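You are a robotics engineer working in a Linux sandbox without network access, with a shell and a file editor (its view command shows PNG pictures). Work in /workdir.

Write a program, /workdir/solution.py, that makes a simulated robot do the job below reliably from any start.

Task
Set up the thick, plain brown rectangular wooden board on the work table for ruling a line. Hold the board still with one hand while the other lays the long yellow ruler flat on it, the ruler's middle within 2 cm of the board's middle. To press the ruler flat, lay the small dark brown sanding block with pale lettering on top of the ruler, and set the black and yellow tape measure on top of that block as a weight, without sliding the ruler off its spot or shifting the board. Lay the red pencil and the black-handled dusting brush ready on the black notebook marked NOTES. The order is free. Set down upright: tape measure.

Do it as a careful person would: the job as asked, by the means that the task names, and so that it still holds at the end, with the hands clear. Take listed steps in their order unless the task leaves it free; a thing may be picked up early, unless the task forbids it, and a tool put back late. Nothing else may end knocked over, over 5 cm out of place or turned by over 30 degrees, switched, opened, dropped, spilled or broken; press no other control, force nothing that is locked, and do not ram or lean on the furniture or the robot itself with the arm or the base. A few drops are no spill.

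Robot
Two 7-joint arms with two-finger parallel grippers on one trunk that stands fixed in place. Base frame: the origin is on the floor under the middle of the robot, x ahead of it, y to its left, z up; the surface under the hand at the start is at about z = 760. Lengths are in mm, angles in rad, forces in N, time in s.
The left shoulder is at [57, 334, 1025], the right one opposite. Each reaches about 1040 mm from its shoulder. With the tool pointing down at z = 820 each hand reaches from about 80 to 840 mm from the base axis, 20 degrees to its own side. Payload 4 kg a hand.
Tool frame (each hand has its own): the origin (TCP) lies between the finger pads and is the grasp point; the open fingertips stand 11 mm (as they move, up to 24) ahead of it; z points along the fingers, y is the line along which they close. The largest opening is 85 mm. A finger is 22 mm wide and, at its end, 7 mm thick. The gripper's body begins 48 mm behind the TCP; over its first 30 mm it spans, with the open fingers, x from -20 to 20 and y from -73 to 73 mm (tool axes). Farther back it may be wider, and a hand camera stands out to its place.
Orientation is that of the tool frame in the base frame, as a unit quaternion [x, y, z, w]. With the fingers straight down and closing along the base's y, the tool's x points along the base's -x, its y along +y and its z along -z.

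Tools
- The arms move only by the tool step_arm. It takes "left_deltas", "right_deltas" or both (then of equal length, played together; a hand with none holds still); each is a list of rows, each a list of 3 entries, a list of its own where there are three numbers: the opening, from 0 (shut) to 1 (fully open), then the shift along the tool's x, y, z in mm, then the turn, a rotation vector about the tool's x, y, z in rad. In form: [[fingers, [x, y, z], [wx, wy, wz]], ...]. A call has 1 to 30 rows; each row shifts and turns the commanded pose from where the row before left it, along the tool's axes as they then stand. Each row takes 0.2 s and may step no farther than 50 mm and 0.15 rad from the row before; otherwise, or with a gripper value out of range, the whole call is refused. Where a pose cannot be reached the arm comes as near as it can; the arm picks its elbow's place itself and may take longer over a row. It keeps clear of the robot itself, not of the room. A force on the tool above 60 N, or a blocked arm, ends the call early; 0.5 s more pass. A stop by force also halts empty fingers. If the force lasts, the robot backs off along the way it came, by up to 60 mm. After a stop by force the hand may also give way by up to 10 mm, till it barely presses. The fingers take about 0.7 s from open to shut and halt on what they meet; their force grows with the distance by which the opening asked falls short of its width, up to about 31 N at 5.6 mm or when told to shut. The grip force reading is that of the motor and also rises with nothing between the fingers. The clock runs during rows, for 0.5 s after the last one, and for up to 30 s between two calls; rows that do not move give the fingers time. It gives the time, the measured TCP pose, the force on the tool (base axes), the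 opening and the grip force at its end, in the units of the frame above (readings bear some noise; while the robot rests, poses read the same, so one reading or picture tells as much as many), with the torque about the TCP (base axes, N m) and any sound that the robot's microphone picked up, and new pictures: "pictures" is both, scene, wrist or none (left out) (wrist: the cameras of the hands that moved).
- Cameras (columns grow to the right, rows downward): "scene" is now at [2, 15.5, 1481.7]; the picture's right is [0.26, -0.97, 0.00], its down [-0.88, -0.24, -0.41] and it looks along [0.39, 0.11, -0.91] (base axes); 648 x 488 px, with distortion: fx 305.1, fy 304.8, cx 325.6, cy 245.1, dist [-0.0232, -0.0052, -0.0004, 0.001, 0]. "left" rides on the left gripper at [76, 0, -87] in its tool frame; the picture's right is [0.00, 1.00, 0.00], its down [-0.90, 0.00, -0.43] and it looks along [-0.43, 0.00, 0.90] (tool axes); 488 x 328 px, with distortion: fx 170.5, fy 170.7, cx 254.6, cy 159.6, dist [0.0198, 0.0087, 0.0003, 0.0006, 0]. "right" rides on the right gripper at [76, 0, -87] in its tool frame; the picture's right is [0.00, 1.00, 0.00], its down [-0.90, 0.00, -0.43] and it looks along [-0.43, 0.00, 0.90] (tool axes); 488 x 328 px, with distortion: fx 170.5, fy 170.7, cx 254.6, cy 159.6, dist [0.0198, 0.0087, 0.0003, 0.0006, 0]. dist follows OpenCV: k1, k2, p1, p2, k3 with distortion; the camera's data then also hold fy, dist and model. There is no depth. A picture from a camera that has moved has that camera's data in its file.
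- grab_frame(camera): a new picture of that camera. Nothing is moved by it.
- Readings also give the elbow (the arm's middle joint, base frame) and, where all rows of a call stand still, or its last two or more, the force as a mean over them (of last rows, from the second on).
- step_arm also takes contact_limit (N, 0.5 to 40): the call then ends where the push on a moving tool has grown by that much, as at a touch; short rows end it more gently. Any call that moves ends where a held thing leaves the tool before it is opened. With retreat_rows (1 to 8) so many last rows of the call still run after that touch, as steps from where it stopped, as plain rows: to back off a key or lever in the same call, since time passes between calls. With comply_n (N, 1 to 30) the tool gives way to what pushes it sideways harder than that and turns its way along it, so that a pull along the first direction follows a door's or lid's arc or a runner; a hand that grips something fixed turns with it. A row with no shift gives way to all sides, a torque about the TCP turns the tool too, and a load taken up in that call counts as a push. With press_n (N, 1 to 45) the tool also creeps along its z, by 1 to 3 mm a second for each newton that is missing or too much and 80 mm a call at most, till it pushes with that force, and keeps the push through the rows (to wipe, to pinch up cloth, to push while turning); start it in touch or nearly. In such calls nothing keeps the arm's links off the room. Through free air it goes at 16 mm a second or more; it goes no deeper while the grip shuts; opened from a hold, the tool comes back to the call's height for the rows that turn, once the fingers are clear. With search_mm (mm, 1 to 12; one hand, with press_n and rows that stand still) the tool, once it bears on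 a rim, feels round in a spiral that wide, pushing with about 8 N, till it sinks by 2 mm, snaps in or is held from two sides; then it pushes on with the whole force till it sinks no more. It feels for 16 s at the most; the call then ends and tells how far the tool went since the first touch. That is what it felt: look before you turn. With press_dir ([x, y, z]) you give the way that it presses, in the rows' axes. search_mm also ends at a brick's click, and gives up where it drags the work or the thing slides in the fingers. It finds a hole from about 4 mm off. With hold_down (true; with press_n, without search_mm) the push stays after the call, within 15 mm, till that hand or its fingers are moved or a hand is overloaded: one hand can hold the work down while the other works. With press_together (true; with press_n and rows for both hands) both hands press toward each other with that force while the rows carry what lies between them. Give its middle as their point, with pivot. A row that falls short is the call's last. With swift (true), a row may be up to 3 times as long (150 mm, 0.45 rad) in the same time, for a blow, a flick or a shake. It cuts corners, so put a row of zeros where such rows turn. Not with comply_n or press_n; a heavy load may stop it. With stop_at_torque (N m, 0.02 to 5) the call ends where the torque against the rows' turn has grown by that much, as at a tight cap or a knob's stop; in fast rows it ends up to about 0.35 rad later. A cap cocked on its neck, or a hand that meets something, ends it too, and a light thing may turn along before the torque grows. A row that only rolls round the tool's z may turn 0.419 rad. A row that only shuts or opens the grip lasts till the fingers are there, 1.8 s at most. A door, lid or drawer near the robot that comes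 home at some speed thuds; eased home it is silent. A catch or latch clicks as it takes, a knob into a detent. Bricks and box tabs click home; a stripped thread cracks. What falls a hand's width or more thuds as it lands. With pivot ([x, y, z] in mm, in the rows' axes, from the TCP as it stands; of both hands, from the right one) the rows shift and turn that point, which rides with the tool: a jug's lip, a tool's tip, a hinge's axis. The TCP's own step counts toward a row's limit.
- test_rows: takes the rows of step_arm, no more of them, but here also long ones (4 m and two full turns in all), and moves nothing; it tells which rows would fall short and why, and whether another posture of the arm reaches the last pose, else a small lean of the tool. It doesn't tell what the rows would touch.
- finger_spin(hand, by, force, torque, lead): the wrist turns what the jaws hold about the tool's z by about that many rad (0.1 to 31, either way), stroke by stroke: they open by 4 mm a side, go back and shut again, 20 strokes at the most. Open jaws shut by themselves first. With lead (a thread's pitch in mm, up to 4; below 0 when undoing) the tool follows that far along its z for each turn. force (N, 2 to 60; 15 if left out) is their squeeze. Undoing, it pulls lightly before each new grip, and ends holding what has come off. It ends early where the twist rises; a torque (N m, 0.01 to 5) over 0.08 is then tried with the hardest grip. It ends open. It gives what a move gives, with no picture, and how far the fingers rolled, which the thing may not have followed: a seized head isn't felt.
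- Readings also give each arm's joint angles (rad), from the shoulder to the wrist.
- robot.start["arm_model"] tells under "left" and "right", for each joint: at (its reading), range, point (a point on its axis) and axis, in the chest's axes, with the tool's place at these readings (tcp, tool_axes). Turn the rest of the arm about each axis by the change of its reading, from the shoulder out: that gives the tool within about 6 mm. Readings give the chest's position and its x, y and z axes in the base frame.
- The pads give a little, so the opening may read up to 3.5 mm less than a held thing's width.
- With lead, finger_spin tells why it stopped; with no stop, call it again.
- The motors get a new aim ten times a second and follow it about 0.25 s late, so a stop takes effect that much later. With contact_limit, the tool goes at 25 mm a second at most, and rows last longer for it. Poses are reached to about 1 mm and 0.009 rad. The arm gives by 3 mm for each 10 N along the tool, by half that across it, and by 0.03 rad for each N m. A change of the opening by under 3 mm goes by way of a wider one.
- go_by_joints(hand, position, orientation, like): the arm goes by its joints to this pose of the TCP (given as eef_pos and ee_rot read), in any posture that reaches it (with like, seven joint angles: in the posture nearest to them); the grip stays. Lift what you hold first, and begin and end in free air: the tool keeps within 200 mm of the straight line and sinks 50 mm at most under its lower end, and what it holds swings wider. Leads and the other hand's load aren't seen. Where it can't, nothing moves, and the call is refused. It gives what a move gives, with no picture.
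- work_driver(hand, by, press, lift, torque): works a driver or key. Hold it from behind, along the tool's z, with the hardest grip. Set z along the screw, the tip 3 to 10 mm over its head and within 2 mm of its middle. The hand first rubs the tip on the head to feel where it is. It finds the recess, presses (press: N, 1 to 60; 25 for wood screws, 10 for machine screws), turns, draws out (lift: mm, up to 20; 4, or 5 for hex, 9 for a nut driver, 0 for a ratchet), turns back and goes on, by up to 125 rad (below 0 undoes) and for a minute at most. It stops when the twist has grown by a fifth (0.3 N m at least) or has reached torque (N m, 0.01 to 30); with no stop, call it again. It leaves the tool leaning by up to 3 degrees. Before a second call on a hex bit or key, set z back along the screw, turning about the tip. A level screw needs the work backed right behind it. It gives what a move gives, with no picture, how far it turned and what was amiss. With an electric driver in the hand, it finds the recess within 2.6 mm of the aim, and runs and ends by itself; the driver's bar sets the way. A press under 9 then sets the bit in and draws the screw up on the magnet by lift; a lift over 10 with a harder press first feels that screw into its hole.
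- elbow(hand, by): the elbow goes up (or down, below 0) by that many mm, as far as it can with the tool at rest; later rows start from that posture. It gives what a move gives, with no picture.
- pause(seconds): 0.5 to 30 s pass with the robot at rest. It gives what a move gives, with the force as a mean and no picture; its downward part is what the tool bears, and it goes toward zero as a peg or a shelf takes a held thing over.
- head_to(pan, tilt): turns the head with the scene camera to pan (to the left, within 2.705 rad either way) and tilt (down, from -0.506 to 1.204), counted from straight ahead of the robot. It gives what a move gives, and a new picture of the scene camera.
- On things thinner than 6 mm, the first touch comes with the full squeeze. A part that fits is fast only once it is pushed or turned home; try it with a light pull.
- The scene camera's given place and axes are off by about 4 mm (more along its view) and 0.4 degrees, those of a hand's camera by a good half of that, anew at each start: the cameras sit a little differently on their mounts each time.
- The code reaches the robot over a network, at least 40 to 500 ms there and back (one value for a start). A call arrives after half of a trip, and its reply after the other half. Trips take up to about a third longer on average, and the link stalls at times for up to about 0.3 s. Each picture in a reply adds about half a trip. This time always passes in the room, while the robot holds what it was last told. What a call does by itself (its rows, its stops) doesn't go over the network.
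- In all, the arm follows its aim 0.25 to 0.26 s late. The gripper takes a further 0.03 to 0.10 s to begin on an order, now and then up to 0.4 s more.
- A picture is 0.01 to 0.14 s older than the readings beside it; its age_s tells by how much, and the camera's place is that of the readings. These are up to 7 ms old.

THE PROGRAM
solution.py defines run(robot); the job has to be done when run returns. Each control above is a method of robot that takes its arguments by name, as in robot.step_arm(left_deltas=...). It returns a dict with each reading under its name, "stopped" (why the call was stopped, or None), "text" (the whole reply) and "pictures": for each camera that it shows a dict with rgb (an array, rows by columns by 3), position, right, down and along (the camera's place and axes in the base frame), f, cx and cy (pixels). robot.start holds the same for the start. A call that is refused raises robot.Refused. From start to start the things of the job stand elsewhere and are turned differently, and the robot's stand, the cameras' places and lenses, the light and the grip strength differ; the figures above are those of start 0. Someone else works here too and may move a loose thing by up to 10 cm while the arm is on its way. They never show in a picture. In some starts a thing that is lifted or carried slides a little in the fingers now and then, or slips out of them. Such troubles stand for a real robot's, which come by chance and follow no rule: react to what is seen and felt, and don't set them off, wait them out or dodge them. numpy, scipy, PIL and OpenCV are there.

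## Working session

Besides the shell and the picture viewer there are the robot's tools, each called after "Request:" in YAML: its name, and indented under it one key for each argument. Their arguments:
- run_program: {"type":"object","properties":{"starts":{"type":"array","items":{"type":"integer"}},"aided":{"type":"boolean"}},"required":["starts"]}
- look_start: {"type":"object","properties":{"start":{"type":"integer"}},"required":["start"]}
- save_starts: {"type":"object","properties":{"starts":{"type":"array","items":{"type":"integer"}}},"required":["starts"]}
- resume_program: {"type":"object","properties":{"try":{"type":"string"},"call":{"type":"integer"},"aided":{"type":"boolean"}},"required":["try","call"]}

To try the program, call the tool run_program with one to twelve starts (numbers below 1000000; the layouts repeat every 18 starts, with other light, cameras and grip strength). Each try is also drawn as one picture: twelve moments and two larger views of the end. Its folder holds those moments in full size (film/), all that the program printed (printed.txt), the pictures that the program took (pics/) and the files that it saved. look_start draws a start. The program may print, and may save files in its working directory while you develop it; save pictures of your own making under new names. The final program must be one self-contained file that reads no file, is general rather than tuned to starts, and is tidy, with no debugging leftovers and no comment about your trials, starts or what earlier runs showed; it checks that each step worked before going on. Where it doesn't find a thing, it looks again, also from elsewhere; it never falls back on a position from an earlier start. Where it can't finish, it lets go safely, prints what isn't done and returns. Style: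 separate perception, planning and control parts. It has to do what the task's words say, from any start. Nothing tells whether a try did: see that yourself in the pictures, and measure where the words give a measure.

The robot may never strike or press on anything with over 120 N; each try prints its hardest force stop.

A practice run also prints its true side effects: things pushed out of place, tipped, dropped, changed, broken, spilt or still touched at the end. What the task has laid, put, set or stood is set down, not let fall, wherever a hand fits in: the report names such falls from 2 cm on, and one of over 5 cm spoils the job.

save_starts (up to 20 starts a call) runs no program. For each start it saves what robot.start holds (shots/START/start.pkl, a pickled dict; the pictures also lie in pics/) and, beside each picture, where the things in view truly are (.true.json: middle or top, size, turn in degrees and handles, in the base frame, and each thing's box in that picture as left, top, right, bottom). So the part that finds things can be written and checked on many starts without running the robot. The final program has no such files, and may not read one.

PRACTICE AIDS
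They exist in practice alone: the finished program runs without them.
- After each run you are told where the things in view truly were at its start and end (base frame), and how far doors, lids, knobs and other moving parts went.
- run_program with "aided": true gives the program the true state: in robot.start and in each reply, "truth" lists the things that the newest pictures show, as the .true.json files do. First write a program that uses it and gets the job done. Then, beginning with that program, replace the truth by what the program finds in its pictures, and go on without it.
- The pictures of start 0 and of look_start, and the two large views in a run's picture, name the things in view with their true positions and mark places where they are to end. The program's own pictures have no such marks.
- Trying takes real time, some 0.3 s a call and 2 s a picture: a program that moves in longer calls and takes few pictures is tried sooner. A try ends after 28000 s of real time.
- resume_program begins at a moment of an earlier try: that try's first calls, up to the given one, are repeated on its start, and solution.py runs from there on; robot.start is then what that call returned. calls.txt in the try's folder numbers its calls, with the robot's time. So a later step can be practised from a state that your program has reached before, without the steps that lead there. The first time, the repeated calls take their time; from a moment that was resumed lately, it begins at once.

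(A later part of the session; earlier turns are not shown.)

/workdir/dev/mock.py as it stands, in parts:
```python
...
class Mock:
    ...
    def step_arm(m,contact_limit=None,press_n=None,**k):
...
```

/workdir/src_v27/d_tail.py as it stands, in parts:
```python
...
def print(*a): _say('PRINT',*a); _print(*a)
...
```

Request:
run_program:
  starts: [1030,1035,1038,1032,311]
  aided: true

```text
start 1030: the program ran to its end; ended at 286 s after 124 calls; force stops 0; side effects: none; picture: runs/048_start1030/film.png
truly, at the start (base frame, mm): ruler middle [289.0, 564.0, 761.0], turned -90.0 degrees; mahogany blank middle [269.0, 179.0, 775.0], turned 7.0 degrees; sanding block middle [785.0, -280.0, 766.0], turned -86.0 degrees; tape measure middle [395.0, 425.0, 793.0], turned -5.0 degrees; pencil middle [381.0, -37.0, 764.0], turned 94.0 degrees; notebook middle [258.0, -150.0, 766.0], turned 13.0 degrees; dusting brush middle [647.0, 157.0, 771.0], turned -15.0 degrees; oil spray button middle [660.0, -150.0, 877.0], slid to -0.0 (shut 0.0, open 5.0); fretboard oil bottle middle [660.0, -150.0, 813.0], turned 175.0 degrees; microfibre cloth middle [591.0, -94.0, 778.0], its own corners [[521.0, -35.0, 793.0], [537.0, -167.0, 763.0], [678.0, -109.0, 777.0], [642.0, -43.0, 786.0]], 43% lying open; parts box lid middle [710.0, -138.0, 783.0], turned -84.0 degrees; small parts box middle [710.0, -138.0, 770.0], turned -84.0 degrees; wax block middle [738.0, -165.0, 770.0], turned -90.0 degrees; long hex key middle [635.0, 333.0, 766.0], turned -67.0 degrees; wrench case lid middle [620.0, 357.0, 765.0], turned to 180.0 degrees (shut 0.0, open 180.0); guitar pick middle [619.0, 363.0, 764.0], turned -85.0 degrees
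truly, at the end (base frame, mm): ruler middle [275.0, 179.0, 791.0], turned -173.0 degrees; mahogany blank middle [269.0, 179.0, 775.0], turned 7.0 degrees; sanding block middle [268.0, 178.0, 799.0], turned -83.0 degrees; tape measure middle [268.0, 181.0, 839.0], turned 7.0 degrees; pencil middle [235.0, -162.0, 777.0], turned 104.0 degrees; notebook middle [258.0, -150.0, 766.0], turned 13.0 degrees; dusting brush middle [287.0, -148.0, 784.0], turned -76.0 degrees; winder chuck middle [604.0, 546.0, 785.0], turned to -0.0 degrees (shut 0.0, open 360.0); grey table runner middle [587.0, 520.0, 761.0], turned -93.0 degrees
truly, parts that move: oil spray button slides from 0 (shut) to 5 (open) mm: -0 at the start, -0 to -0 on the way, -0 at the end; wrench case lid turns from 0 (shut) to 180 (open) degrees: 180 at the start, 180 to 180 on the way, 180 at the end; file case lid turns from 0 (shut) to 180 (open) degrees: 180 at the start, 180 to 180 on the way, 180 at the end; sanitiser lid turns from 0 (shut) to 100 (open) degrees: -0 at the start, -0 to -0 on the way, -0 at the end; winder chuck turns from 0 (shut) to 360 (open) degrees: -0 at the start, -0 to -0 on the way, -0 at the end; capo lever turns from 0 (shut) to 30 (open) degrees: -0 at the start, -0 to -0 on the way, -0 at the end; winder trigger slides from 0 (shut) to 4 (open) mm: -0 at the start, -0 to -0 on the way, -0 at the end; tuner power button slides from 0 (shut) to 2 (open) mm: -0 at the start, -0 to -0 on the way, -0 at the end
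Done.

start 1035: the program ran to its end; ended at 338 s after 169 calls; force stops 0; side effects: none; picture: runs/048_start1035/film.png
truly, at the start (base frame, mm): ruler middle [219.0, 538.0, 761.0], turned -90.0 degrees; mahogany blank middle [273.0, 156.0, 775.0], turned 157.0 degrees; sanding block middle [785.0, -280.0, 766.0], turned -86.0 degrees; tape measure middle [364.0, 484.0, 793.0], turned -24.0 degrees; pencil middle [320.0, -10.0, 764.0], turned 0.0 degrees; notebook middle [357.0, -157.0, 766.0], turned -14.0 degrees; dusting brush middle [647.0, 157.0, 771.0], turned -15.0 degrees; oil spray button middle [660.0, -150.0, 877.0], slid to -0.0 (shut 0.0, open 5.0); long hex key middle [635.0, 333.0, 766.0], turned -67.0 degrees; wrench case lid middle [620.0, 357.0, 765.0], turned to 180.0 degrees (shut 0.0, open 180.0); microfibre cloth middle [591.0, -94.0, 778.0], its own corners [[521.0, -35.0, 793.0], [537.0, -167.0, 763.0], [678.0, -109.0, 777.0], [642.0, -43.0, 786.0]], 43% lying open; guitar pick middle [619.0, 363.0, 764.0], turned -85.0 degrees; long hex bit middle [675.0, 330.0, 783.0], turned -90.0 degrees; long hex bit middle [683.0, 330.0, 783.0], turned -90.0 degrees; long hex bit middle [691.0, 330.0, 783.0], turned -90.0 degrees; fretboard oil bottle middle [660.0, -150.0, 813.0], turned 175.0 degrees
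truly, at the end (base frame, mm): ruler middle [274.0, 160.0, 791.0], turned 172.0 degrees; mahogany blank middle [273.0, 156.0, 775.0], turned 157.0 degrees; sanding block middle [267.0, 164.0, 799.0], turned -98.0 degrees; tape measure middle [264.0, 161.0, 839.0], turned -8.0 degrees; pencil middle [340.0, -161.0, 777.0], turned 76.0 degrees; notebook middle [357.0, -158.0, 766.0], turned -14.0 degrees; dusting brush middle [389.0, -168.0, 784.0], turned -103.0 degrees; winder chuck middle [604.0, 546.0, 785.0], turned to -0.0 degrees (shut 0.0, open 360.0); grey table runner middle [587.0, 520.0, 761.0], turned -93.0 degrees
truly, parts that move: oil spray button slides from 0 (shut) to 5 (open) mm: -0 at the start, -0 to -0 on the way, -0 at the end; wrench case lid turns from 0 (shut) to 180 (open) degrees: 180 at the start, 180 to 180 on the way, 180 at the end; sanitiser lid turns from 0 (shut) to 100 (open) degrees: -0 at the start, -0 to -0 on the way, -0 at the end; winder chuck turns from 0 (shut) to 360 (open) degrees: -0 at the start, -0 to -0 on the way, -0 at the end; file case lid turns from 0 (shut) to 180 (open) degrees: 180 at the start, 180 to 180 on the way, 180 at the end; sanitiser start button slides from 0 (shut) to 1 (open) mm: -0 at the start, -0 to -0 on the way, -0 at the end; winder trigger slides from 0 (shut) to 4 (open) mm: -0 at the start, -0 to -0 on the way, -0 at the end; tuner power button slides from 0 (shut) to 2 (open) mm: -0 at the start, -0 to -0 on the way, -0 at the end
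Setback: the fingers did not close on the pencil.
Setback: the fingers did not close on the ruler.
Done.

start 1038: the program ran to its end; ended at 329 s after 152 calls; force stops 0; side effects: none; picture: runs/048_start1038/film.png
truly, at the start (base frame, mm): ruler middle [297.0, 269.0, 761.0], turned -90.0 degrees; mahogany blank middle [416.0, 136.0, 775.0], turned 78.0 degrees; sanding block middle [885.0, -330.0, 766.0], turned -86.0 degrees; tape measure middle [361.0, 355.0, 793.0], turned -68.0 degrees; pencil middle [296.0, -44.0, 764.0], turned -102.0 degrees; notebook middle [466.0, -194.0, 766.0], turned -111.0 degrees; dusting brush middle [747.0, 107.0, 771.0], turned -15.0 degrees; oil spray button middle [761.0, -200.0, 877.0], slid to -0.0 (shut 0.0, open 5.0); microfibre cloth middle [691.0, -144.0, 778.0], its own corners [[621.0, -85.0, 793.0], [637.0, -217.0, 763.0], [779.0, -158.0, 777.0], [742.0, -93.0, 786.0]], 43% lying open; fretboard oil bottle middle [761.0, -200.0, 813.0], turned 175.0 degrees; parts box lid middle [810.0, -188.0, 783.0], turned -84.0 degrees; small parts box middle [810.0, -188.0, 770.0], turned -84.0 degrees; wax block middle [838.0, -215.0, 770.0], turned -90.0 degrees; wrench case lid middle [720.0, 307.0, 765.0], turned to 180.0 degrees (shut 0.0, open 180.0); long hex key middle [735.0, 283.0, 766.0], turned -67.0 degrees; guitar pick middle [719.0, 314.0, 764.0], turned -85.0 degrees
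truly, at the end (base frame, mm): ruler middle [449.0, 220.0, 791.0], turned -101.0 degrees; mahogany blank middle [447.0, 221.0, 775.0], turned 78.0 degrees; sanding block middle [450.0, 220.0, 799.0], turned -11.0 degrees; tape measure middle [451.0, 222.0, 839.0], turned -101.0 degrees; pencil middle [470.0, -169.0, 777.0], turned -21.0 degrees; notebook middle [466.0, -194.0, 766.0], turned -111.0 degrees; dusting brush middle [462.0, -225.0, 784.0], turned -21.0 degrees
truly, parts that move: oil spray button slides from 0 (shut) to 5 (open) mm: -0 at the start, -0 to -0 on the way, -0 at the end; wrench case lid turns from 0 (shut) to 180 (open) degrees: 180 at the start, 180 to 180 on the way, 180 at the end; file case lid turns from 0 (shut) to 180 (open) degrees: 180 at the start, 180 to 180 on the way, 180 at the end; sanitiser lid turns from 0 (shut) to 100 (open) degrees: -0 at the start, -0 to -0 on the way, -0 at the end; winder chuck turns from 0 (shut) to 360 (open) degrees: -0 at the start, -0 to -0 on the way, -0 at the end; winder trigger slides from 0 (shut) to 4 (open) mm: -0 at the start, -0 to -0 on the way, -0 at the end; sanitiser start button slides from 0 (shut) to 1 (open) mm: -0 at the start, -0 to -0 on the way, -0 at the end; sixth tuning peg turns from 0 (shut) to 360 (open) degrees: 0 at the start, 0 to 0 on the way, 0 at the end
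Setback: the fingers did not meet the board.
Setback: the sanding block slipped out of the fingers.
Done.

start 1032: the program ran to its end; ended at 271 s after 127 calls; force stops 0; side effects: none; picture: runs/048_start1032/film.png
truly, at the start (base frame, mm): ruler middle [351.0, 556.0, 761.0], turned -90.0 degrees; mahogany blank middle [312.0, 95.0, 775.0], turned 12.0 degrees; sanding block middle [785.0, -280.0, 766.0], turned -86.0 degrees; tape measure middle [331.0, 243.0, 793.0], turned -41.0 degrees; pencil middle [401.0, -13.0, 764.0], turned -179.0 degrees; notebook middle [340.0, -158.0, 766.0], turned -101.0 degrees; dusting brush middle [647.0, 157.0, 771.0], turned -15.0 degrees; oil spray button middle [660.0, -150.0, 877.0], slid to -0.0 (shut 0.0, open 5.0); long hex key middle [635.0, 333.0, 766.0], turned -67.0 degrees; fretboard oil bottle middle [660.0, -150.0, 813.0], turned 175.0 degrees; wrench case lid middle [620.0, 357.0, 765.0], turned to 180.0 degrees (shut 0.0, open 180.0); long hex bit middle [675.0, 330.0, 783.0], turned -90.0 degrees; microfibre cloth middle [591.0, -94.0, 778.0], its own corners [[521.0, -35.0, 793.0], [537.0, -167.0, 763.0], [678.0, -109.0, 777.0], [642.0, -43.0, 786.0]], 43% lying open; guitar pick middle [619.0, 363.0, 764.0], turned -85.0 degrees; long hex bit middle [683.0, 330.0, 783.0], turned -90.0 degrees; long hex bit middle [691.0, 330.0, 783.0], turned -90.0 degrees
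truly, at the end (base frame, mm): ruler middle [311.0, 94.0, 791.0], turned -168.0 degrees; mahogany blank middle [312.0, 95.0, 775.0], turned 12.0 degrees; sanding block middle [314.0, 95.0, 799.0], turned -78.0 degrees; tape measure middle [311.0, 95.0, 839.0], turned 12.0 degrees; pencil middle [336.0, -190.0, 777.0], turned 170.0 degrees; notebook middle [340.0, -158.0, 766.0], turned -101.0 degrees; dusting brush middle [346.0, -134.0, 784.0], turned -10.0 degrees; winder chuck middle [604.0, 546.0, 785.0], turned to -0.0 degrees (shut 0.0, open 360.0); grey table runner middle [587.0, 520.0, 761.0], turned -93.0 degrees
truly, parts that move: oil spray button slides from 0 (shut) to 5 (open) mm: -0 at the start, -0 to -0 on the way, -0 at the end; wrench case lid turns from 0 (shut) to 180 (open) degrees: 180 at the start, 180 to 180 on the way, 180 at the end; sanitiser lid turns from 0 (shut) to 100 (open) degrees: -0 at the start, -0 to -0 on the way, -0 at the end; winder chuck turns from 0 (shut) to 360 (open) degrees: -0 at the start, -0 to -0 on the way, -0 at the end; file case lid turns from 0 (shut) to 180 (open) degrees: 180 at the start, 180 to 180 on the way, 180 at the end; sanitiser start button slides from 0 (shut) to 1 (open) mm: -0 at the start, -0 to -0 on the way, -0 at the end; winder trigger slides from 0 (shut) to 4 (open) mm: -0 at the start, -0 to -0 on the way, -0 at the end; capo lever turns from 0 (shut) to 30 (open) degrees: -0 at the start, -0 to -0 on the way, -0 at the end
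Done.

start 311: the program ran to its end; ended at 277 s after 125 calls; force stops 0; side effects: none; picture: runs/048_start311/film.png
truly, at the start (base frame, mm): ruler middle [246.0, 437.0, 761.0], turned -90.0 degrees; mahogany blank middle [336.0, 160.0, 775.0], turned -172.0 degrees; sanding block middle [835.0, -280.0, 766.0], turned -86.0 degrees; tape measure middle [450.0, 424.0, 793.0], turned -36.0 degrees; pencil middle [326.0, -71.0, 764.0], turned 78.0 degrees; notebook middle [454.0, -151.0, 766.0], turned -9.0 degrees; dusting brush middle [697.0, 157.0, 771.0], turned -15.0 degrees; long hex key middle [685.0, 333.0, 766.0], turned -67.0 degrees; wrench case lid middle [670.0, 357.0, 765.0], turned to 180.0 degrees (shut 0.0, open 180.0); guitar pick middle [669.0, 364.0, 764.0], turned -85.0 degrees; oil spray button middle [711.0, -150.0, 877.0], slid to -0.0 (shut 0.0, open 5.0); long hex bit middle [725.0, 330.0, 783.0], turned -90.0 degrees; long hex bit middle [733.0, 330.0, 783.0], turned -90.0 degrees; long hex bit middle [741.0, 330.0, 783.0], turned -90.0 degrees; microfibre cloth middle [641.0, -94.0, 778.0], its own corners [[571.0, -35.0, 793.0], [587.0, -167.0, 763.0], [729.0, -108.0, 777.0], [692.0, -43.0, 786.0]], 43% lying open; sanitiser lid middle [653.0, 474.0, 781.0], turned to -0.0 degrees (shut 0.0, open 100.0)
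truly, at the end (base frame, mm): ruler middle [337.0, 166.0, 791.0], turned -172.0 degrees; mahogany blank middle [336.0, 160.0, 775.0], turned -172.0 degrees; sanding block middle [338.0, 159.0, 799.0], turned -83.0 degrees; tape measure middle [335.0, 165.0, 839.0], turned 8.0 degrees; pencil middle [434.0, -160.0, 777.0], turned 82.0 degrees; notebook middle [454.0, -151.0, 766.0], turned -9.0 degrees; dusting brush middle [488.0, -162.0, 784.0], turned -100.0 degrees
truly, parts that move: wrench case lid turns from 0 (shut) to 180 (open) degrees: 180 at the start, 180 to 180 on the way, 180 at the end; oil spray button slides from 0 (shut) to 5 (open) mm: -0 at the start, -0 to -0 on the way, -0 at the end; sanitiser lid turns from 0 (shut) to 100 (open) degrees: -0 at the start, -0 to -0 on the way, -0 at the end; winder chuck turns from 0 (shut) to 360 (open) degrees: -0 at the start, -0 to -0 on the way, -0 at the end; sanitiser start button slides from 0 (shut) to 1 (open) mm: -0 at the start, -0 to -0 on the way, -0 at the end; file case lid turns from 0 (shut) to 180 (open) degrees: 180 at the start, 180 to 180 on the way, 180 at the end; winder trigger slides from 0 (shut) to 4 (open) mm: -0 at the start, -0 to -0 on the way, -0 at the end; sixth tuning peg turns from 0 (shut) to 360 (open) degrees: 0 at the start, 0 to 0 on the way, 0 at the end
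Done.
```

```bash
cd /workdir; grep -v 'pic \|any ' runs/048_start1035/log.txt | cut -c1-170 | head -90; grep -B6 -A3 'not meet' runs/048_start1038/log.txt | cut -c1-170
```

```text
[  16.1 #6] PLAN pencil 0.6 right [3.14 0.   0.   0.  ] to [ 341. -157.] 76 773.0 hold None
[  33.5 #8]   near pencil [324. -13.] 0 z760 sc 1.00 seen 1.00 fit 1.00 ERR [ 4.1 -3.4] 0 dz 0 tilt 0
[  35.9 #10]   near pencil [324. -13.] 0 z760 sc 0.82 seen 0.69 fit 1.07 ERR [ 4.1 -3.4] 0 dz 0 tilt 0
[  42.4 #13] touch right 4.7 [ 0.79 -0.79  0.    0.   -0.  ]
[  44.4 #15] fingers right 0 -> 0.0 35.0
[  46.2 #16] fingers right 26 -> 26.1 0.0
[  46.2 #16] PRINT Setback: the fingers did not close on the pencil.
[  47.6 #17] FIND pencil
[  49.0 #19]   near pencil [324. -16.] 0 z760 sc 1.00 seen 1.00 fit 1.00 ERR [ 3.6 -3.2] 0 dz 1 tilt 18
[  49.0 #19] PLAN pencil 1.2 right [ 3.14  0.    0.   20.  ] to [ 341. -157.] 76 773.0 hold None
[  51.4 #21]   near pencil [324. -17.] 1 z760 sc 1.00 seen 1.00 fit 1.00 ERR [ 4.3 -4. ] 1 dz 1 tilt 18
[  53.8 #23]   near pencil [323. -16.] 0 z760 sc 0.98 seen 0.97 fit 1.01 ERR [ 3.3 -3.2] 0 dz 1 tilt 18
[  60.3 #26] touch right -0.1 [ 0.74 -1.77  0.01 -0.   -0.  ]
[  62.4 #28] fingers right 0 -> 6.8 44.1
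[  62.4 #28] path 195 top 30
[  67.2 #30]   inhand [-3.7  0.5] 0.3 tilt 37
[  67.2 #30]   near notebo [ 367. -163.] 76 z760 sc 0.66 seen 0.53 fit 0.92 ERR [ -2.7 -11.5] 0 dz 0 tilt 0
[  72.8 #32] touch right 0.5 [-0.57 -0.53 -0.   -0.    0.  ]
[  73.8 #33] fingers right 24 -> 24.4 0.0
[  76.6 #36]   near notebo [ 363. -159.] 77 z760 sc 0.88 seen 0.99 fit 0.88 ERR [ 1.  -6.1] 1 dz 0 tilt 0
[  76.6 #36]   near pencil [ 344. -158.] 77 z773 sc 1.00 seen 1.00 fit 1.00 ERR [ 4.2 -2.6] 1 dz 2 tilt 36
[  82.5 #37] PLAN dusting brush 0.5 left [3.14 0.   0.   0.  ] to [ 390. -164.] 257 773.0 hold None
[  86.5 #39]   near dustin [646. 163.] 344 z760 sc 0.97 seen 1.00 fit 0.97 ERR [-2.8  5.4] -1 dz 1 tilt 1
[  89.0 #41]   near dustin [645. 163.] 344 z760 sc 0.95 seen 0.98 fit 0.96 ERR [-4.   5.5] -1 dz 1 tilt 1
[  96.2 #44] touch left 1.4 [-0.56  0.34 -0.   -0.01 -0.  ]
[  98.3 #46] fingers left 0 -> 18.0 44.0
[  98.3 #46] path 535 top 77
[ 106.2 #49]   inhand [ 4.9 -0.2] -2.3 tilt 0
[ 106.2 #49]   near notebo [ 363. -159.] 77 z760 sc 0.69 seen 0.50 fit 1.06 ERR [ 1.  -6.1] 1 dz 0 tilt 0
[ 111.2 #51] touch left 1.9 [ 0.17  0.62  0.   -0.    0.  ]
[ 112.4 #52] fingers left 36 -> 36.5 0.0
[ 115.0 #55]   near notebo [ 365. -160.] 77 z760 sc 0.86 seen 0.91 fit 0.92 ERR [ 0.1 -8.3] 1 dz 0 tilt 0
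[ 115.0 #55]   near pencil [ 345. -158.] 76 z773 sc 1.00 seen 1.00 fit 1.00 ERR [ 4.3 -4.2] 0 dz 2 tilt 36
[ 115.0 #55]   near dustin [ 392. -167.] 257 z773 sc 0.95 seen 1.00 fit 0.95 ERR [-1.5  3. ] -0 dz 3 tilt 1
[ 115.0 #55] PLAN tape measure 1.5 left [3.14 0.   0.   0.  ] to [410. 712.] 45 760.0 hold None
[ 125.3 #57]   near tape m [370. 485.] 335 z760 sc 0.94 seen 1.00 fit 0.94 ERR [4.8 3.7] -1 dz 0 tilt 1
[ 128.1 #59]   near tape m [369. 487.] 330 z760 sc 0.97 seen 1.00 fit 0.97 ERR [3.9 4.7] -6 dz 0 tilt 1
[ 134.2 #61] fingers left 0 -> 32.0 44.7
[ 134.2 #61] path 285 top 13
[ 141.1 #64] touch left 15.9 [ 0.15  1.16 -0.   -0.   -0.  ]
[ 142.1 #65] fingers left 48 -> 48.1 0.0
[ 145.1 #68]   near tape m [408. 718.] 35 z760 sc 0.90 seen 1.00 fit 0.90 ERR [4.2 5. ] -10 dz 0 tilt 1
[ 151.0 #69] PLAN ruler 2.9 left [3.14 0.08 0.   0.  ] to [281. 149.] 352 790.0 hold [345.19  66.96 813.93   3.67   0.    -0.6 ]
[ 156.0 #71]   near board [276. 153.] 157 z760 sc 0.99 seen 1.00 fit 0.99 ERR [-3.4  1.4] 0 dz 0 tilt 0
[ 163.7 #74] touch right -1.7 [ 1.28 -0.74  0.01  0.    0.  ]
[ 165.9 #75] bearing 9.4
[ 169.9 #77]   near board [275. 160.] 156 z760 sc 0.92 seen 0.91 fit 0.99 ERR [ 0.1 -4.1] -1 dz 0 tilt 0
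[ 173.7 #79]   near ruler [215. 538.] 90 z760 sc 0.84 seen 0.77 fit 1.01 ERR [ 0.5 -3.7] 0 dz 0 tilt 0
[ 175.6 #81]   near ruler [215. 538.] 90 z760 sc 0.67 seen 0.47 fit 1.06 ERR [ 0.5 -3.7] 0 dz 0 tilt 0
[ 181.1 #84] touch left 0.1 [-1.07  0.46 -0.   -0.01  0.  ]
[ 183.2 #86] fingers left 0 -> 0.1 35.1
[ 185.4 #87] fingers left 50 -> 50.4 0.2
[ 185.4 #87] PRINT Setback: the fingers did not close on the ruler.
[ 190.5 #90] FIND ruler
[ 197.2 #93]   near ruler [233. 538.] 89 z760 sc 1.00 seen 1.00 fit 1.00 ERR [-0.2 -4.7] 0 dz 0 tilt 0
[ 203.2 #94] PLAN ruler 3.5 left [3.14 0.   0.   0.  ] to [275. 160.] 351 790.0 hold [330.2   74.42 813.93   3.14   0.    -0.6 ]
[ 208.3 #96]   near board [274. 153.] 157 z760 sc 0.99 seen 1.00 fit 0.99 ERR [-2.2  1.9] -0 dz 0 tilt 0
[ 215.5 #99] touch right -1.8 [-1.31  0.73  0.   -0.01  0.01]
[ 217.7 #100] bearing 10.0
[ 221.3 #102]   near board [275. 160.] 157 z760 sc 0.90 seen 0.90 fit 0.98 ERR [-0.1 -4. ] 0 dz 0 tilt 0
[ 225.2 #104]   near ruler [233. 538.] 90 z760 sc 1.00 seen 1.00 fit 1.00 ERR [-0.3 -5. ] 1 dz 0 tilt 0
[ 227.3 #106]   near ruler [233. 538.] 90 z760 sc 0.68 seen 0.49 fit 1.05 ERR [-0.3 -5. ] 1 dz 0 tilt 0
[ 232.9 #109] touch left 0.2 [ 0.55  0.41  0.    0.   -0.  ]
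[ 235.5 #111] fingers left 0 -> 33.9 44.9
[ 235.5 #111] path 565 top 46
[ 248.7 #113] bearing 9.1
[ 253.1 #115] touch left 0.5 [ 0.69  0.26  0.    0.01 -0.  ]
[ 254.1 #116] fingers left 50 -> 49.6 0.1
[ 256.9 #119]   near board [275. 160.] 157 z760 sc 0.76 seen 0.64 fit 1.02 ERR [-0.1 -4. ] 0 dz 0 tilt 0
[ 256.9 #119]   near ruler [272. 164.] 172 z790 sc 0.91 seen 1.00 fit 0.91 ERR [ 2.7 -3.7] 0 dz 0 tilt 0
[ 262.5 #121] PLAN sanding block 0.4 right [ 3.14 -0.16  0.    0.  ] to [272. 164.] 352 793.0 hold None
[ 266.2 #123]   near sandin [ 786. -283.] 5 z760 sc 0.85 seen 1.00 fit 0.85 ERR [ 0.7 -3.2] 1 dz 0 tilt 0
[ 268.0 #125]   near sandin [ 787. -283.] 4 z760 sc 0.93 seen 1.00 fit 0.93 ERR [ 2.  -3.1] 0 dz 0 tilt 0
[ 273.9 #128] touch right 0.3 [-0.69  0.5  -0.01  0.01 -0.  ]
[ 276.4 #130] fingers right 0 -> 59.7 44.7
[ 276.4 #130] path 840 top 58
[ 284.8 #133]   inhand [-2.6  0.2] -0.9 tilt 0
[ 284.8 #133]   near board [275. 160.] 157 z760 sc 0.62 seen 0.34 fit 1.18 ERR [-0.1 -4. ] 0 dz 0 tilt 0
[ 290.1 #135] touch right 0.9 [-2.22 -0.11 -0.    0.   -0.  ]
[ 291.1 #136] fingers right 76 -> 76.1 0.0
[ 293.9 #139]   near board [275. 160.] 157 z760 sc 0.79 seen 0.73 fit 0.98 ERR [-0.1 -4. ] 0 dz 0 tilt 0
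[ 293.9 #139]   near ruler [272. 156.] 172 z790 sc 0.70 seen 0.67 fit 0.88 ERR [1.6 4.1] 0 dz 0 tilt 0
[ 293.9 #139]   near sandin [267. 161.] 172 z793 sc 0.88 seen 1.00 fit 0.88 ERR [ 0.2 -2.9] 0 dz 0 tilt 0
[ 299.9 #140] PLAN tape measure 0.2 left [3.14 0.   0.   0.  ] to [267. 161.] 352 806.0 hold None
[ 302.4 #142]   near tape m [409. 719.] 37 z760 sc 0.90 seen 1.00 fit 0.90 ERR [5.  4.9] -8 dz 0 tilt 1
[ 305.3 #144]   near tape m [409. 719.] 36 z760 sc 0.96 seen 1.00 fit 0.96 ERR [4.6 5.1] -9 dz 0 tilt 1
[ 312.2 #146] fingers left 0 -> 32.1 44.7
[ 312.2 #146] path 645 top 93
[ 318.7 #148]   inhand [-3.4  0.8] 2.1 tilt 0
[ 318.7 #148]   near board [275. 160.] 157 z760 sc 0.65 seen 0.41 fit 1.12 ERR [-0.1 -4. ] 0 dz 0 tilt 0
[ 128.5 #53] pic 11 left
[ 128.5 #53]   near tape m [450. 469.] 269 z760 sc 0.90 seen 1.00 fit 0.90 ERR [-0.6  1.5] -1 dz 0 tilt 1
[ 136.1 #54] PLAN ruler 1.6 left [3.14 0.   0.   0.  ] to [422. 133.] 78 790.0 hold [454.27  34.18 816.18   2.09   0.6    0.  ]
[ 141.7 #56] pic 12 right
[ 141.7 #56]   near board [418. 134.] 78 z760 sc 0.97 seen 1.00 fit 0.97 ERR [-1.4 -1.9] -0 dz 0 tilt 0
[ 150.7 #59] touch right None [ 0.6  -0.17  0.   -0.   -0.  ]
[ 150.7 #59] PRINT Setback: the fingers did not meet the board.
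[ 152.2 #60] FIND board
[ 155.7 #62] pic 13 right
[ 155.7 #62]   near board [448. 218.] 79 z760 sc 0.98 seen 1.00 fit 0.98 ERR [-2.6 -1.8] 1 dz 0 tilt 0
```

```bash
cd /workdir; cat probe1.py; sed -n '80,88p' runs/048_start1035/calls.txt; cp solution.py dev_v28.py; cat > solution.py <<'E'
import numpy as np
def run(robot):
    def show(tag,r):
        t=[x for x in r.get('truth',[]) if x['name']=='ruler']
        print(tag,r['left_eef_pos'],r['left_ee_rot'],'w',r['left_width'],'F',r['left_contact_force'],'T',r['left_torque'],'g',r['left_grasp_force'],t and (t[0]['centre'],t[0]['tilt'],t[0]['size']))
    show('start',robot.start)
    for w in (50,46,42,38,34,30,24):
        show(w,robot.step_arm(left_deltas=[[w/85,[0,0,0],[0,0,0]]]*3,pictures='wrist'))
E
```

```text
import numpy as np
def show(tag,r):
    print(tag,*[r.get(k) for k in ('clock','left_eef_pos','left_width','left_contact_force','left_torque','stopped','sound')])
    for t in r.get('truth',[]):
        if t['name'] in ('tape measure','sanding block'): print('   ',t['name'],t['centre'],t['yaw'],t['tilt'],t['foot_top_z'])
def run(robot):
    show('start',robot.start)
    show('pic',robot.grab_frame(camera='left'))
    show('pause',robot.pause(seconds=1))
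    show('pic',robot.grab_frame(camera='left'))
80 160.5 s step_arm
81 163.7 s step_arm
82 165.9 s step_arm
83 169.9 s step_arm
84 170.0 s grab_frame
85 173.7 s step_arm
86 173.8 s grab_frame
87 175.6 s step_arm
88 175.8 s grab_frame
```

Request:
resume_program:
  try: "048_start1035"
  call: 85
  aided: true

```text
start 1035: the program ran to its end; ended at 184 s after 7 calls; force stops 0; side effects: blank is still touched; picture: runs/049_start1035/film.png
truly, at the start (base frame, mm): ruler middle [219.0, 538.0, 761.0], turned -90.0 degrees; mahogany blank middle [273.0, 156.0, 775.0], turned 157.0 degrees; sanding block middle [785.0, -280.0, 766.0], turned -86.0 degrees; tape measure middle [364.0, 484.0, 793.0], turned -24.0 degrees; pencil middle [320.0, -10.0, 764.0], turned 0.0 degrees; notebook middle [357.0, -157.0, 766.0], turned -14.0 degrees; dusting brush middle [647.0, 157.0, 771.0], turned -15.0 degrees; oil spray button middle [660.0, -150.0, 877.0], slid to -0.0 (shut 0.0, open 5.0); long hex key middle [635.0, 333.0, 766.0], turned -67.0 degrees; wrench case lid middle [620.0, 357.0, 765.0], turned to 180.0 degrees (shut 0.0, open 180.0); microfibre cloth middle [591.0, -94.0, 778.0], its own corners [[521.0, -35.0, 793.0], [537.0, -167.0, 763.0], [678.0, -109.0, 777.0], [642.0, -43.0, 786.0]], 43% lying open; guitar pick middle [619.0, 363.0, 764.0], turned -85.0 degrees; long hex bit middle [675.0, 330.0, 783.0], turned -90.0 degrees; long hex bit middle [683.0, 330.0, 783.0], turned -90.0 degrees; long hex bit middle [691.0, 330.0, 783.0], turned -90.0 degrees; fretboard oil bottle middle [660.0, -150.0, 813.0], turned 175.0 degrees
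truly, at the end (base frame, mm): ruler middle [219.0, 538.0, 761.0], turned -90.0 degrees; mahogany blank middle [273.0, 156.0, 775.0], turned 157.0 degrees; tape measure middle [409.0, 712.0, 793.0], turned 45.0 degrees; pencil middle [340.0, -161.0, 777.0], turned 76.0 degrees; notebook middle [357.0, -158.0, 766.0], turned -14.0 degrees; dusting brush middle [389.0, -168.0, 784.0], turned -103.0 degrees; file case lid middle [621.0, 38.0, 763.0], turned to 180.0 degrees (shut 0.0, open 180.0); microfibre cloth middle [591.0, -94.0, 778.0], its own corners [[521.0, -35.0, 793.0], [537.0, -167.0, 763.0], [678.0, -109.0, 777.0], [642.0, -43.0, 786.0]], 43% lying open; nut file middle [664.0, 33.0, 766.0], turned -89.0 degrees; nut file middle [679.0, 35.0, 766.0], turned -90.0 degrees; file case middle [679.0, 38.0, 766.0], turned -90.0 degrees; nut file middle [694.0, 37.0, 766.0], turned -91.0 degrees; long hex key middle [635.0, 333.0, 766.0], turned -67.0 degrees; spring box lid middle [730.0, 102.0, 769.0], turned -86.0 degrees; spring box middle [730.0, 102.0, 764.0], turned -86.0 degrees; gauge wallet middle [729.0, -22.0, 761.0], turned -90.0 degrees
truly, parts that move: oil spray button slides from 0 (shut) to 5 (open) mm: -0 at the start, -0 to -0 on the way, -0 at the end; wrench case lid turns from 0 (shut) to 180 (open) degrees: 180 at the start, 180 to 180 on the way, 180 at the end; sanitiser lid turns from 0 (shut) to 100 (open) degrees: -0 at the start, -0 to -0 on the way, -0 at the end; winder chuck turns from 0 (shut) to 360 (open) degrees: -0 at the start, -0 to -0 on the way, -0 at the end; file case lid turns from 0 (shut) to 180 (open) degrees: 180 at the start, 180 to 180 on the way, 180 at the end; sanitiser start button slides from 0 (shut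) to 1 (open) mm: -0 at the start, -0 to -0 on the way, -0 at the end; winder trigger slides from 0 (shut) to 4 (open) mm: -0 at the start, -0 to -0 on the way, -0 at the end
start [227.8, 543.6, 969.3] [0.71, 0.703, -0.028, 0.03] w 85.3 F [-0.4, -0.1, 0.7] T [0.01, -0.01, 0.07] g 0.0 ([219.0, 538.0, 761.0], 0, [312.0, 34.0, 3.0])
50 [227.9, 543.4, 969.4] [0.709, 0.704, -0.028, 0.031] w 50.2 F [-0.7, 1.2, 0.0] T [0.0, 0.04, 0.02] g 0.2 ([219.0, 538.0, 761.0], 0, [312.0, 34.0, 3.0])
46 [228.8, 543.8, 969.5] [0.709, 0.704, -0.028, 0.031] w 46.5 F [-0.2, -0.6, 0.0] T [-0.01, 0.01, -0.01] g 0.1 ([219.0, 538.0, 761.0], 0, [312.0, 34.0, 3.0])
42 [228.7, 543.7, 969.6] [0.709, 0.704, -0.028, 0.031] w 42.2 F [0.5, -0.2, 0.8] T [-0.01, 0.01, 0.0] g 0.1 ([219.0, 538.0, 761.0], 0, [312.0, 34.0, 3.0])
38 [228.4, 543.6, 969.2] [0.709, 0.704, -0.028, 0.031] w 38.2 F [0.1, -0.4, 0.9] T [0.0, 0.0, -0.01] g 0.1 ([219.0, 538.0, 761.0], 0, [312.0, 34.0, 3.0])
34 [228.3, 543.5, 969.3] [0.709, 0.704, -0.027, 0.031] w 34.4 F [0.0, 0.4, -0.4] T [0.01, 0.01, -0.02] g 0.0 ([219.0, 538.0, 761.0], 0, [312.0, 34.0, 3.0])
30 [228.1, 543.0, 969.3] [0.709, 0.704, -0.027, 0.031] w 30.5 F [0.3, 0.2, 0.4] T [-0.02, -0.02, -0.02] g 0.1 ([219.0, 538.0, 761.0], 0, [312.0, 34.0, 3.0])
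24 [227.9, 543.0, 969.4] [0.709, 0.704, -0.027, 0.031] w 24.3 F [1.3, -0.2, -0.6] T [0.01, 0.02, 0.0] g 0.0 ([219.0, 538.0, 761.0], 0, [312.0, 34.0, 3.0])
```

```bash
cd /workdir; sed -n '88,95p' runs/048_start1035/calls.txt
```

```text
88 175.8 s grab_frame
89 177.8 s step_arm
90 179.1 s step_arm
91 181.1 s step_arm
92 182.0 s step_arm
93 183.2 s step_arm
94 185.4 s step_arm
95 186.8 s step_arm
```

Request:
resume_program:
  try: "048_start1035"
  call: 92
  aided: true

```text
start 1035: the program ran to its end; ended at 192 s after 7 calls; force stops 0; side effects: blank is still touched; stock ruler is still touched; picture: runs/050_start1035/film.png
truly, at the start (base frame, mm): ruler middle [219.0, 538.0, 761.0], turned -90.0 degrees; mahogany blank middle [273.0, 156.0, 775.0], turned 157.0 degrees; sanding block middle [785.0, -280.0, 766.0], turned -86.0 degrees; tape measure middle [364.0, 484.0, 793.0], turned -24.0 degrees; pencil middle [320.0, -10.0, 764.0], turned 0.0 degrees; notebook middle [357.0, -157.0, 766.0], turned -14.0 degrees; dusting brush middle [647.0, 157.0, 771.0], turned -15.0 degrees; oil spray button middle [660.0, -150.0, 877.0], slid to -0.0 (shut 0.0, open 5.0); long hex key middle [635.0, 333.0, 766.0], turned -67.0 degrees; wrench case lid middle [620.0, 357.0, 765.0], turned to 180.0 degrees (shut 0.0, open 180.0); microfibre cloth middle [591.0, -94.0, 778.0], its own corners [[521.0, -35.0, 793.0], [537.0, -167.0, 763.0], [678.0, -109.0, 777.0], [642.0, -43.0, 786.0]], 43% lying open; guitar pick middle [619.0, 363.0, 764.0], turned -85.0 degrees; long hex bit middle [675.0, 330.0, 783.0], turned -90.0 degrees; long hex bit middle [683.0, 330.0, 783.0], turned -90.0 degrees; long hex bit middle [691.0, 330.0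, 783.0], turned -90.0 degrees; fretboard oil bottle middle [660.0, -150.0, 813.0], turned 175.0 degrees
truly, at the end (base frame, mm): ruler middle [207.0, 538.0, 761.0], turned -90.0 degrees; mahogany blank middle [273.0, 156.0, 775.0], turned 157.0 degrees; tape measure middle [409.0, 712.0, 793.0], turned 45.0 degrees; pencil middle [340.0, -161.0, 777.0], turned 76.0 degrees; notebook middle [357.0, -158.0, 766.0], turned -14.0 degrees; dusting brush middle [389.0, -168.0, 784.0], turned -103.0 degrees; file case lid middle [621.0, 38.0, 763.0], turned to 180.0 degrees (shut 0.0, open 180.0); microfibre cloth middle [591.0, -94.0, 778.0], its own corners [[521.0, -35.0, 793.0], [537.0, -167.0, 763.0], [678.0, -109.0, 777.0], [642.0, -43.0, 786.0]], 43% lying open; nut file middle [664.0, 33.0, 766.0], turned -89.0 degrees; nut file middle [679.0, 35.0, 766.0], turned -90.0 degrees; file case middle [679.0, 38.0, 766.0], turned -90.0 degrees; nut file middle [694.0, 37.0, 766.0], turned -91.0 degrees; grey table runner middle [587.0, 520.0, 761.0], turned -93.0 degrees; winder chuck middle [604.0, 546.0, 785.0], turned to -0.0 degrees (shut 0.0, open 360.0); long hex key middle [635.0, 333.0, 766.0], turned -67.0 degrees; spring box lid middle [730.0, 102.0, 769.0], turned -86.0 degrees
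truly, parts that move: oil spray button slides from 0 (shut) to 5 (open) mm: -0 at the start, -0 to -0 on the way, -0 at the end; wrench case lid turns from 0 (shut) to 180 (open) degrees: 180 at the start, 180 to 180 on the way, 180 at the end; file case lid turns from 0 (shut) to 180 (open) degrees: 180 at the start, 180 to 180 on the way, 180 at the end; winder chuck turns from 0 (shut) to 360 (open) degrees: -0 at the start, -0 to -0 on the way, -0 at the end; sanitiser lid turns from 0 (shut) to 100 (open) degrees: -0 at the start, -0 to -0 on the way, -0 at the end
start [214.2, 539.3, 781.8] [0.706, 0.707, -0.027, 0.028] w 50.3 F [-0.4, -0.1, 0.7] T [0.01, -0.01, 0.07] g 0.1 ([219.0, 538.0, 761.0], 0, [312.0, 34.0, 3.0])
50 [214.3, 539.3, 781.9] [0.706, 0.707, -0.027, 0.028] w 50.3 F [1.2, 0.0, -0.5] T [0.04, 0.02, -0.02] g 0.2 ([219.0, 538.0, 761.0], 0, [312.0, 34.0, 3.0])
46 [214.4, 539.8, 782.4] [0.703, 0.71, -0.026, 0.027] w 46.6 F [0.6, 1.1, 1.9] T [0.05, 0.01, -0.04] g 0.0 ([219.0, 538.0, 761.0], 0, [312.0, 34.0, 3.0])
42 [214.0, 539.7, 782.8] [0.704, 0.71, -0.027, 0.027] w 42.5 F [-0.7, 0.1, 1.6] T [0.01, 0.0, -0.02] g 0.3 ([218.0, 538.0, 761.0], 0, [312.0, 34.0, 3.0])
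38 [214.1, 539.9, 783.2] [0.704, 0.71, -0.025, 0.025] w 38.3 F [0.0, -0.7, 4.3] T [0.04, 0.03, 0.0] g 0.3 ([216.0, 538.0, 761.0], 0, [312.0, 34.0, 3.0])
34 [214.4, 539.3, 784.0] [0.704, 0.71, -0.025, 0.025] w 34.2 F [-0.4, 0.2, 3.3] T [0.05, 0.05, 0.02] g 0.0 ([214.0, 538.0, 761.0], 0, [312.0, 34.0, 3.0])
30 [214.3, 539.4, 784.3] [0.703, 0.71, -0.026, 0.025] w 33.6 F [-0.8, 0.2, 6.5] T [0.02, 0.13, 0.01] g 13.8 ([214.0, 538.0, 762.0], 0, [312.0, 34.0, 3.0])
24 [214.2, 539.5, 787.5] [0.704, 0.709, -0.026, 0.021] w 23.0 F [0.7, -0.2, 2.2] T [0.04, 0.05, -0.01] g 0.0 ([207.0, 538.0, 761.0], 0, [312.0, 34.0, 3.0])
```

```bash
cd /workdir; cat runs/0[2-4]*/printed.txt | grep slipped | sort | uniq -c; for f in runs/0[2-4]*/printed.txt; do if grep -q slipped $f; then echo -n "$(echo $f | cut -d/ -f2 | sed 's/_start/:/'):"; grep slipped $f | awk '{printf "%s",substr($3,1,1)}'; echo -n ' '; fi; done; echo; ls -d runs/0[2-4]* | wc -l; grep -h -B7 'ruler slipped' runs/0[2-4]*/log.txt | grep 'fingers .* 0 ->\|PRINT\|STOP\|path' | cut -c1-150 | tail -50; ls runs | head -20 | tr '\n' ' '; ls *.py
```

```text
      3 Setback: the dusting brush slipped out of the fingers.
      7 Setback: the pencil slipped out of the fingers.
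     53 Setback: the ruler slipped out of the fingers.
     32 Setback: the sanding block slipped out of the fingers.
      8 Setback: the tape measure slipped out of the fingers.
020:12:pdrrs 020:15:pdrrs 020:17:pdrrs 021:108:rr 022:12:s 022:15:ss 023:12:s 026:202:t 026:204:p 026:205:rs 026:207:rrr 026:208:r 027:202:rs 028:202:r 029:208:s 031:202:rrrr 032:208:rrs 032:211:p 032:212:s 033:1001:rrr 033:1006:r 033:1007:r 034:1006:rs 036:1012:prr 036:1014:t 036:1018:s 038:300:t 038:302:t 038:303:st 038:304:t 038:305:t 038:306:rr 039:308:s 039:309:rrs 039:310:s 039:311:s 039:312:trs 039:313:rrs 040:309:s 040:310:rss 040:311:s 040:312:s 041:312:s 043:1021:r 043:1022:rr 043:1025:rr 046:1025:s 046:400:ss 046:406:s 047:1030:rrr 047:1032:rr 047:1034:prr 047:1035:rr 047:1036:rr 048:1038:s 
123
[ 479.5 #127] path 300 top 46
[ 481.6 #128] STOP step_arm stopped in row 6 (left hand): the held thing left the tool; the commanded pose is now the measured one
[ 482.8 #129] PRINT Setback: the ruler slipped out of the fingers.
[ 534.5 #151] fingers left 0 -> 33.8 25.4
[ 534.5 #151] path 285 top 46
[ 536.8 #152] STOP step_arm stopped in row 7 (left hand): the held thing left the tool; the commanded pose is now the measured one
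[ 538.1 #153] PRINT Setback: the ruler slipped out of the fingers.
[ 434.7 #164] fingers left 0 -> 34.0 39.6
[ 434.7 #164] path 390 top 81
[ 441.4 #166] STOP step_arm stopped in row 8 (left hand): the held thing left the tool; the commanded pose is now the measured one
[ 442.8 #167] PRINT Setback: the ruler slipped out of the fingers.
[ 530.1 #203] fingers left 0 -> 34.0 39.9
[ 530.1 #203] path 190 top 46
[ 539.4 #207] PRINT Setback: the ruler slipped out of the fingers.
[ 178.3 #69] fingers left 0 -> 33.8 28.8
[ 178.3 #69] path 260 top 45
[ 181.2 #70] STOP step_arm stopped in row 10 (left hand): the held thing left the tool; the commanded pose is now the measured one
[ 182.6 #71] PRINT Setback: the ruler slipped out of the fingers.
[ 103.3 #36] fingers left 0 -> 33.6 34.0
[ 103.3 #36] path 405 top 45
[ 106.4 #37] STOP step_arm stopped in row 10 (left hand): the held thing left the tool; the commanded pose is now the measured one
[ 107.8 #38] PRINT Setback: the ruler slipped out of the fingers.
[ 166.1 #60] fingers left 0 -> 33.9 35.8
[ 166.1 #60] path 350 top 45
[ 172.4 #61] STOP step_arm stopped in row 25 (left hand): the held thing left the tool; the commanded pose is now the measured one
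[ 173.9 #62] PRINT Setback: the ruler slipped out of the fingers.
[ 114.5 #36] fingers left 0 -> 34.2 30.0
[ 114.5 #36] path 475 top 45
[ 119.7 #37] STOP step_arm stopped in row 20 (left hand): the held thing left the tool; the commanded pose is now the measured one
[ 121.3 #38] PRINT Setback: the ruler slipped out of the fingers.
[ 183.1 #60] fingers left 0 -> 34.2 29.7
[ 183.1 #60] path 375 top 45
[ 188.7 #61] STOP step_arm stopped in row 18 (left hand): the held thing left the tool; the commanded pose is now the measured one
[ 190.3 #62] PRINT Setback: the ruler slipped out of the fingers.
[ 186.9 #72] fingers left 0 -> 34.0 40.6
[ 186.9 #72] path 715 top 45
[ 191.6 #73] STOP step_arm stopped in row 19 (left hand): the held thing left the tool; the commanded pose is now the measured one
[ 192.7 #74] PRINT Setback: the ruler slipped out of the fingers.
[  62.4 #22] fingers left 0 -> 34.2 21.8
[  62.4 #22] path 355 top 45
[  65.0 #23] STOP step_arm stopped in row 9 (left hand): the held thing left the tool; the commanded pose is now the measured one
[  66.4 #24] PRINT Setback: the ruler slipped out of the fingers.
[ 117.2 #46] fingers left 0 -> 33.8 21.7
[ 117.2 #46] path 330 top 54
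[ 121.7 #47] STOP step_arm stopped in row 18 (left hand): the held thing left the tool; the commanded pose is now the measured one
[ 123.0 #48] PRINT Setback: the ruler slipped out of the fingers.
[ 107.4 #36] fingers left 0 -> 34.2 27.4
[ 107.4 #36] path 520 top 45
[ 113.5 #37] STOP step_arm stopped in row 24 (left hand): the held thing left the tool; the commanded pose is now the measured one
[ 115.1 #38] PRINT Setback: the ruler slipped out of the fingers.
002_start0 003_start3 004_start0 005_start0 005_start8 006_start0 006_start1 006_start2 006_start4 007_start13 008_start14 009_start14 011_start38 011_start39 011_start40 011_start41 011_start42 011_start43 011_start44 011_start45 dev_v28.py
final_v24.py
final_v25.py
final_v26.py
final_v27.py
probe1.py
solution.py
test_slip.py
```

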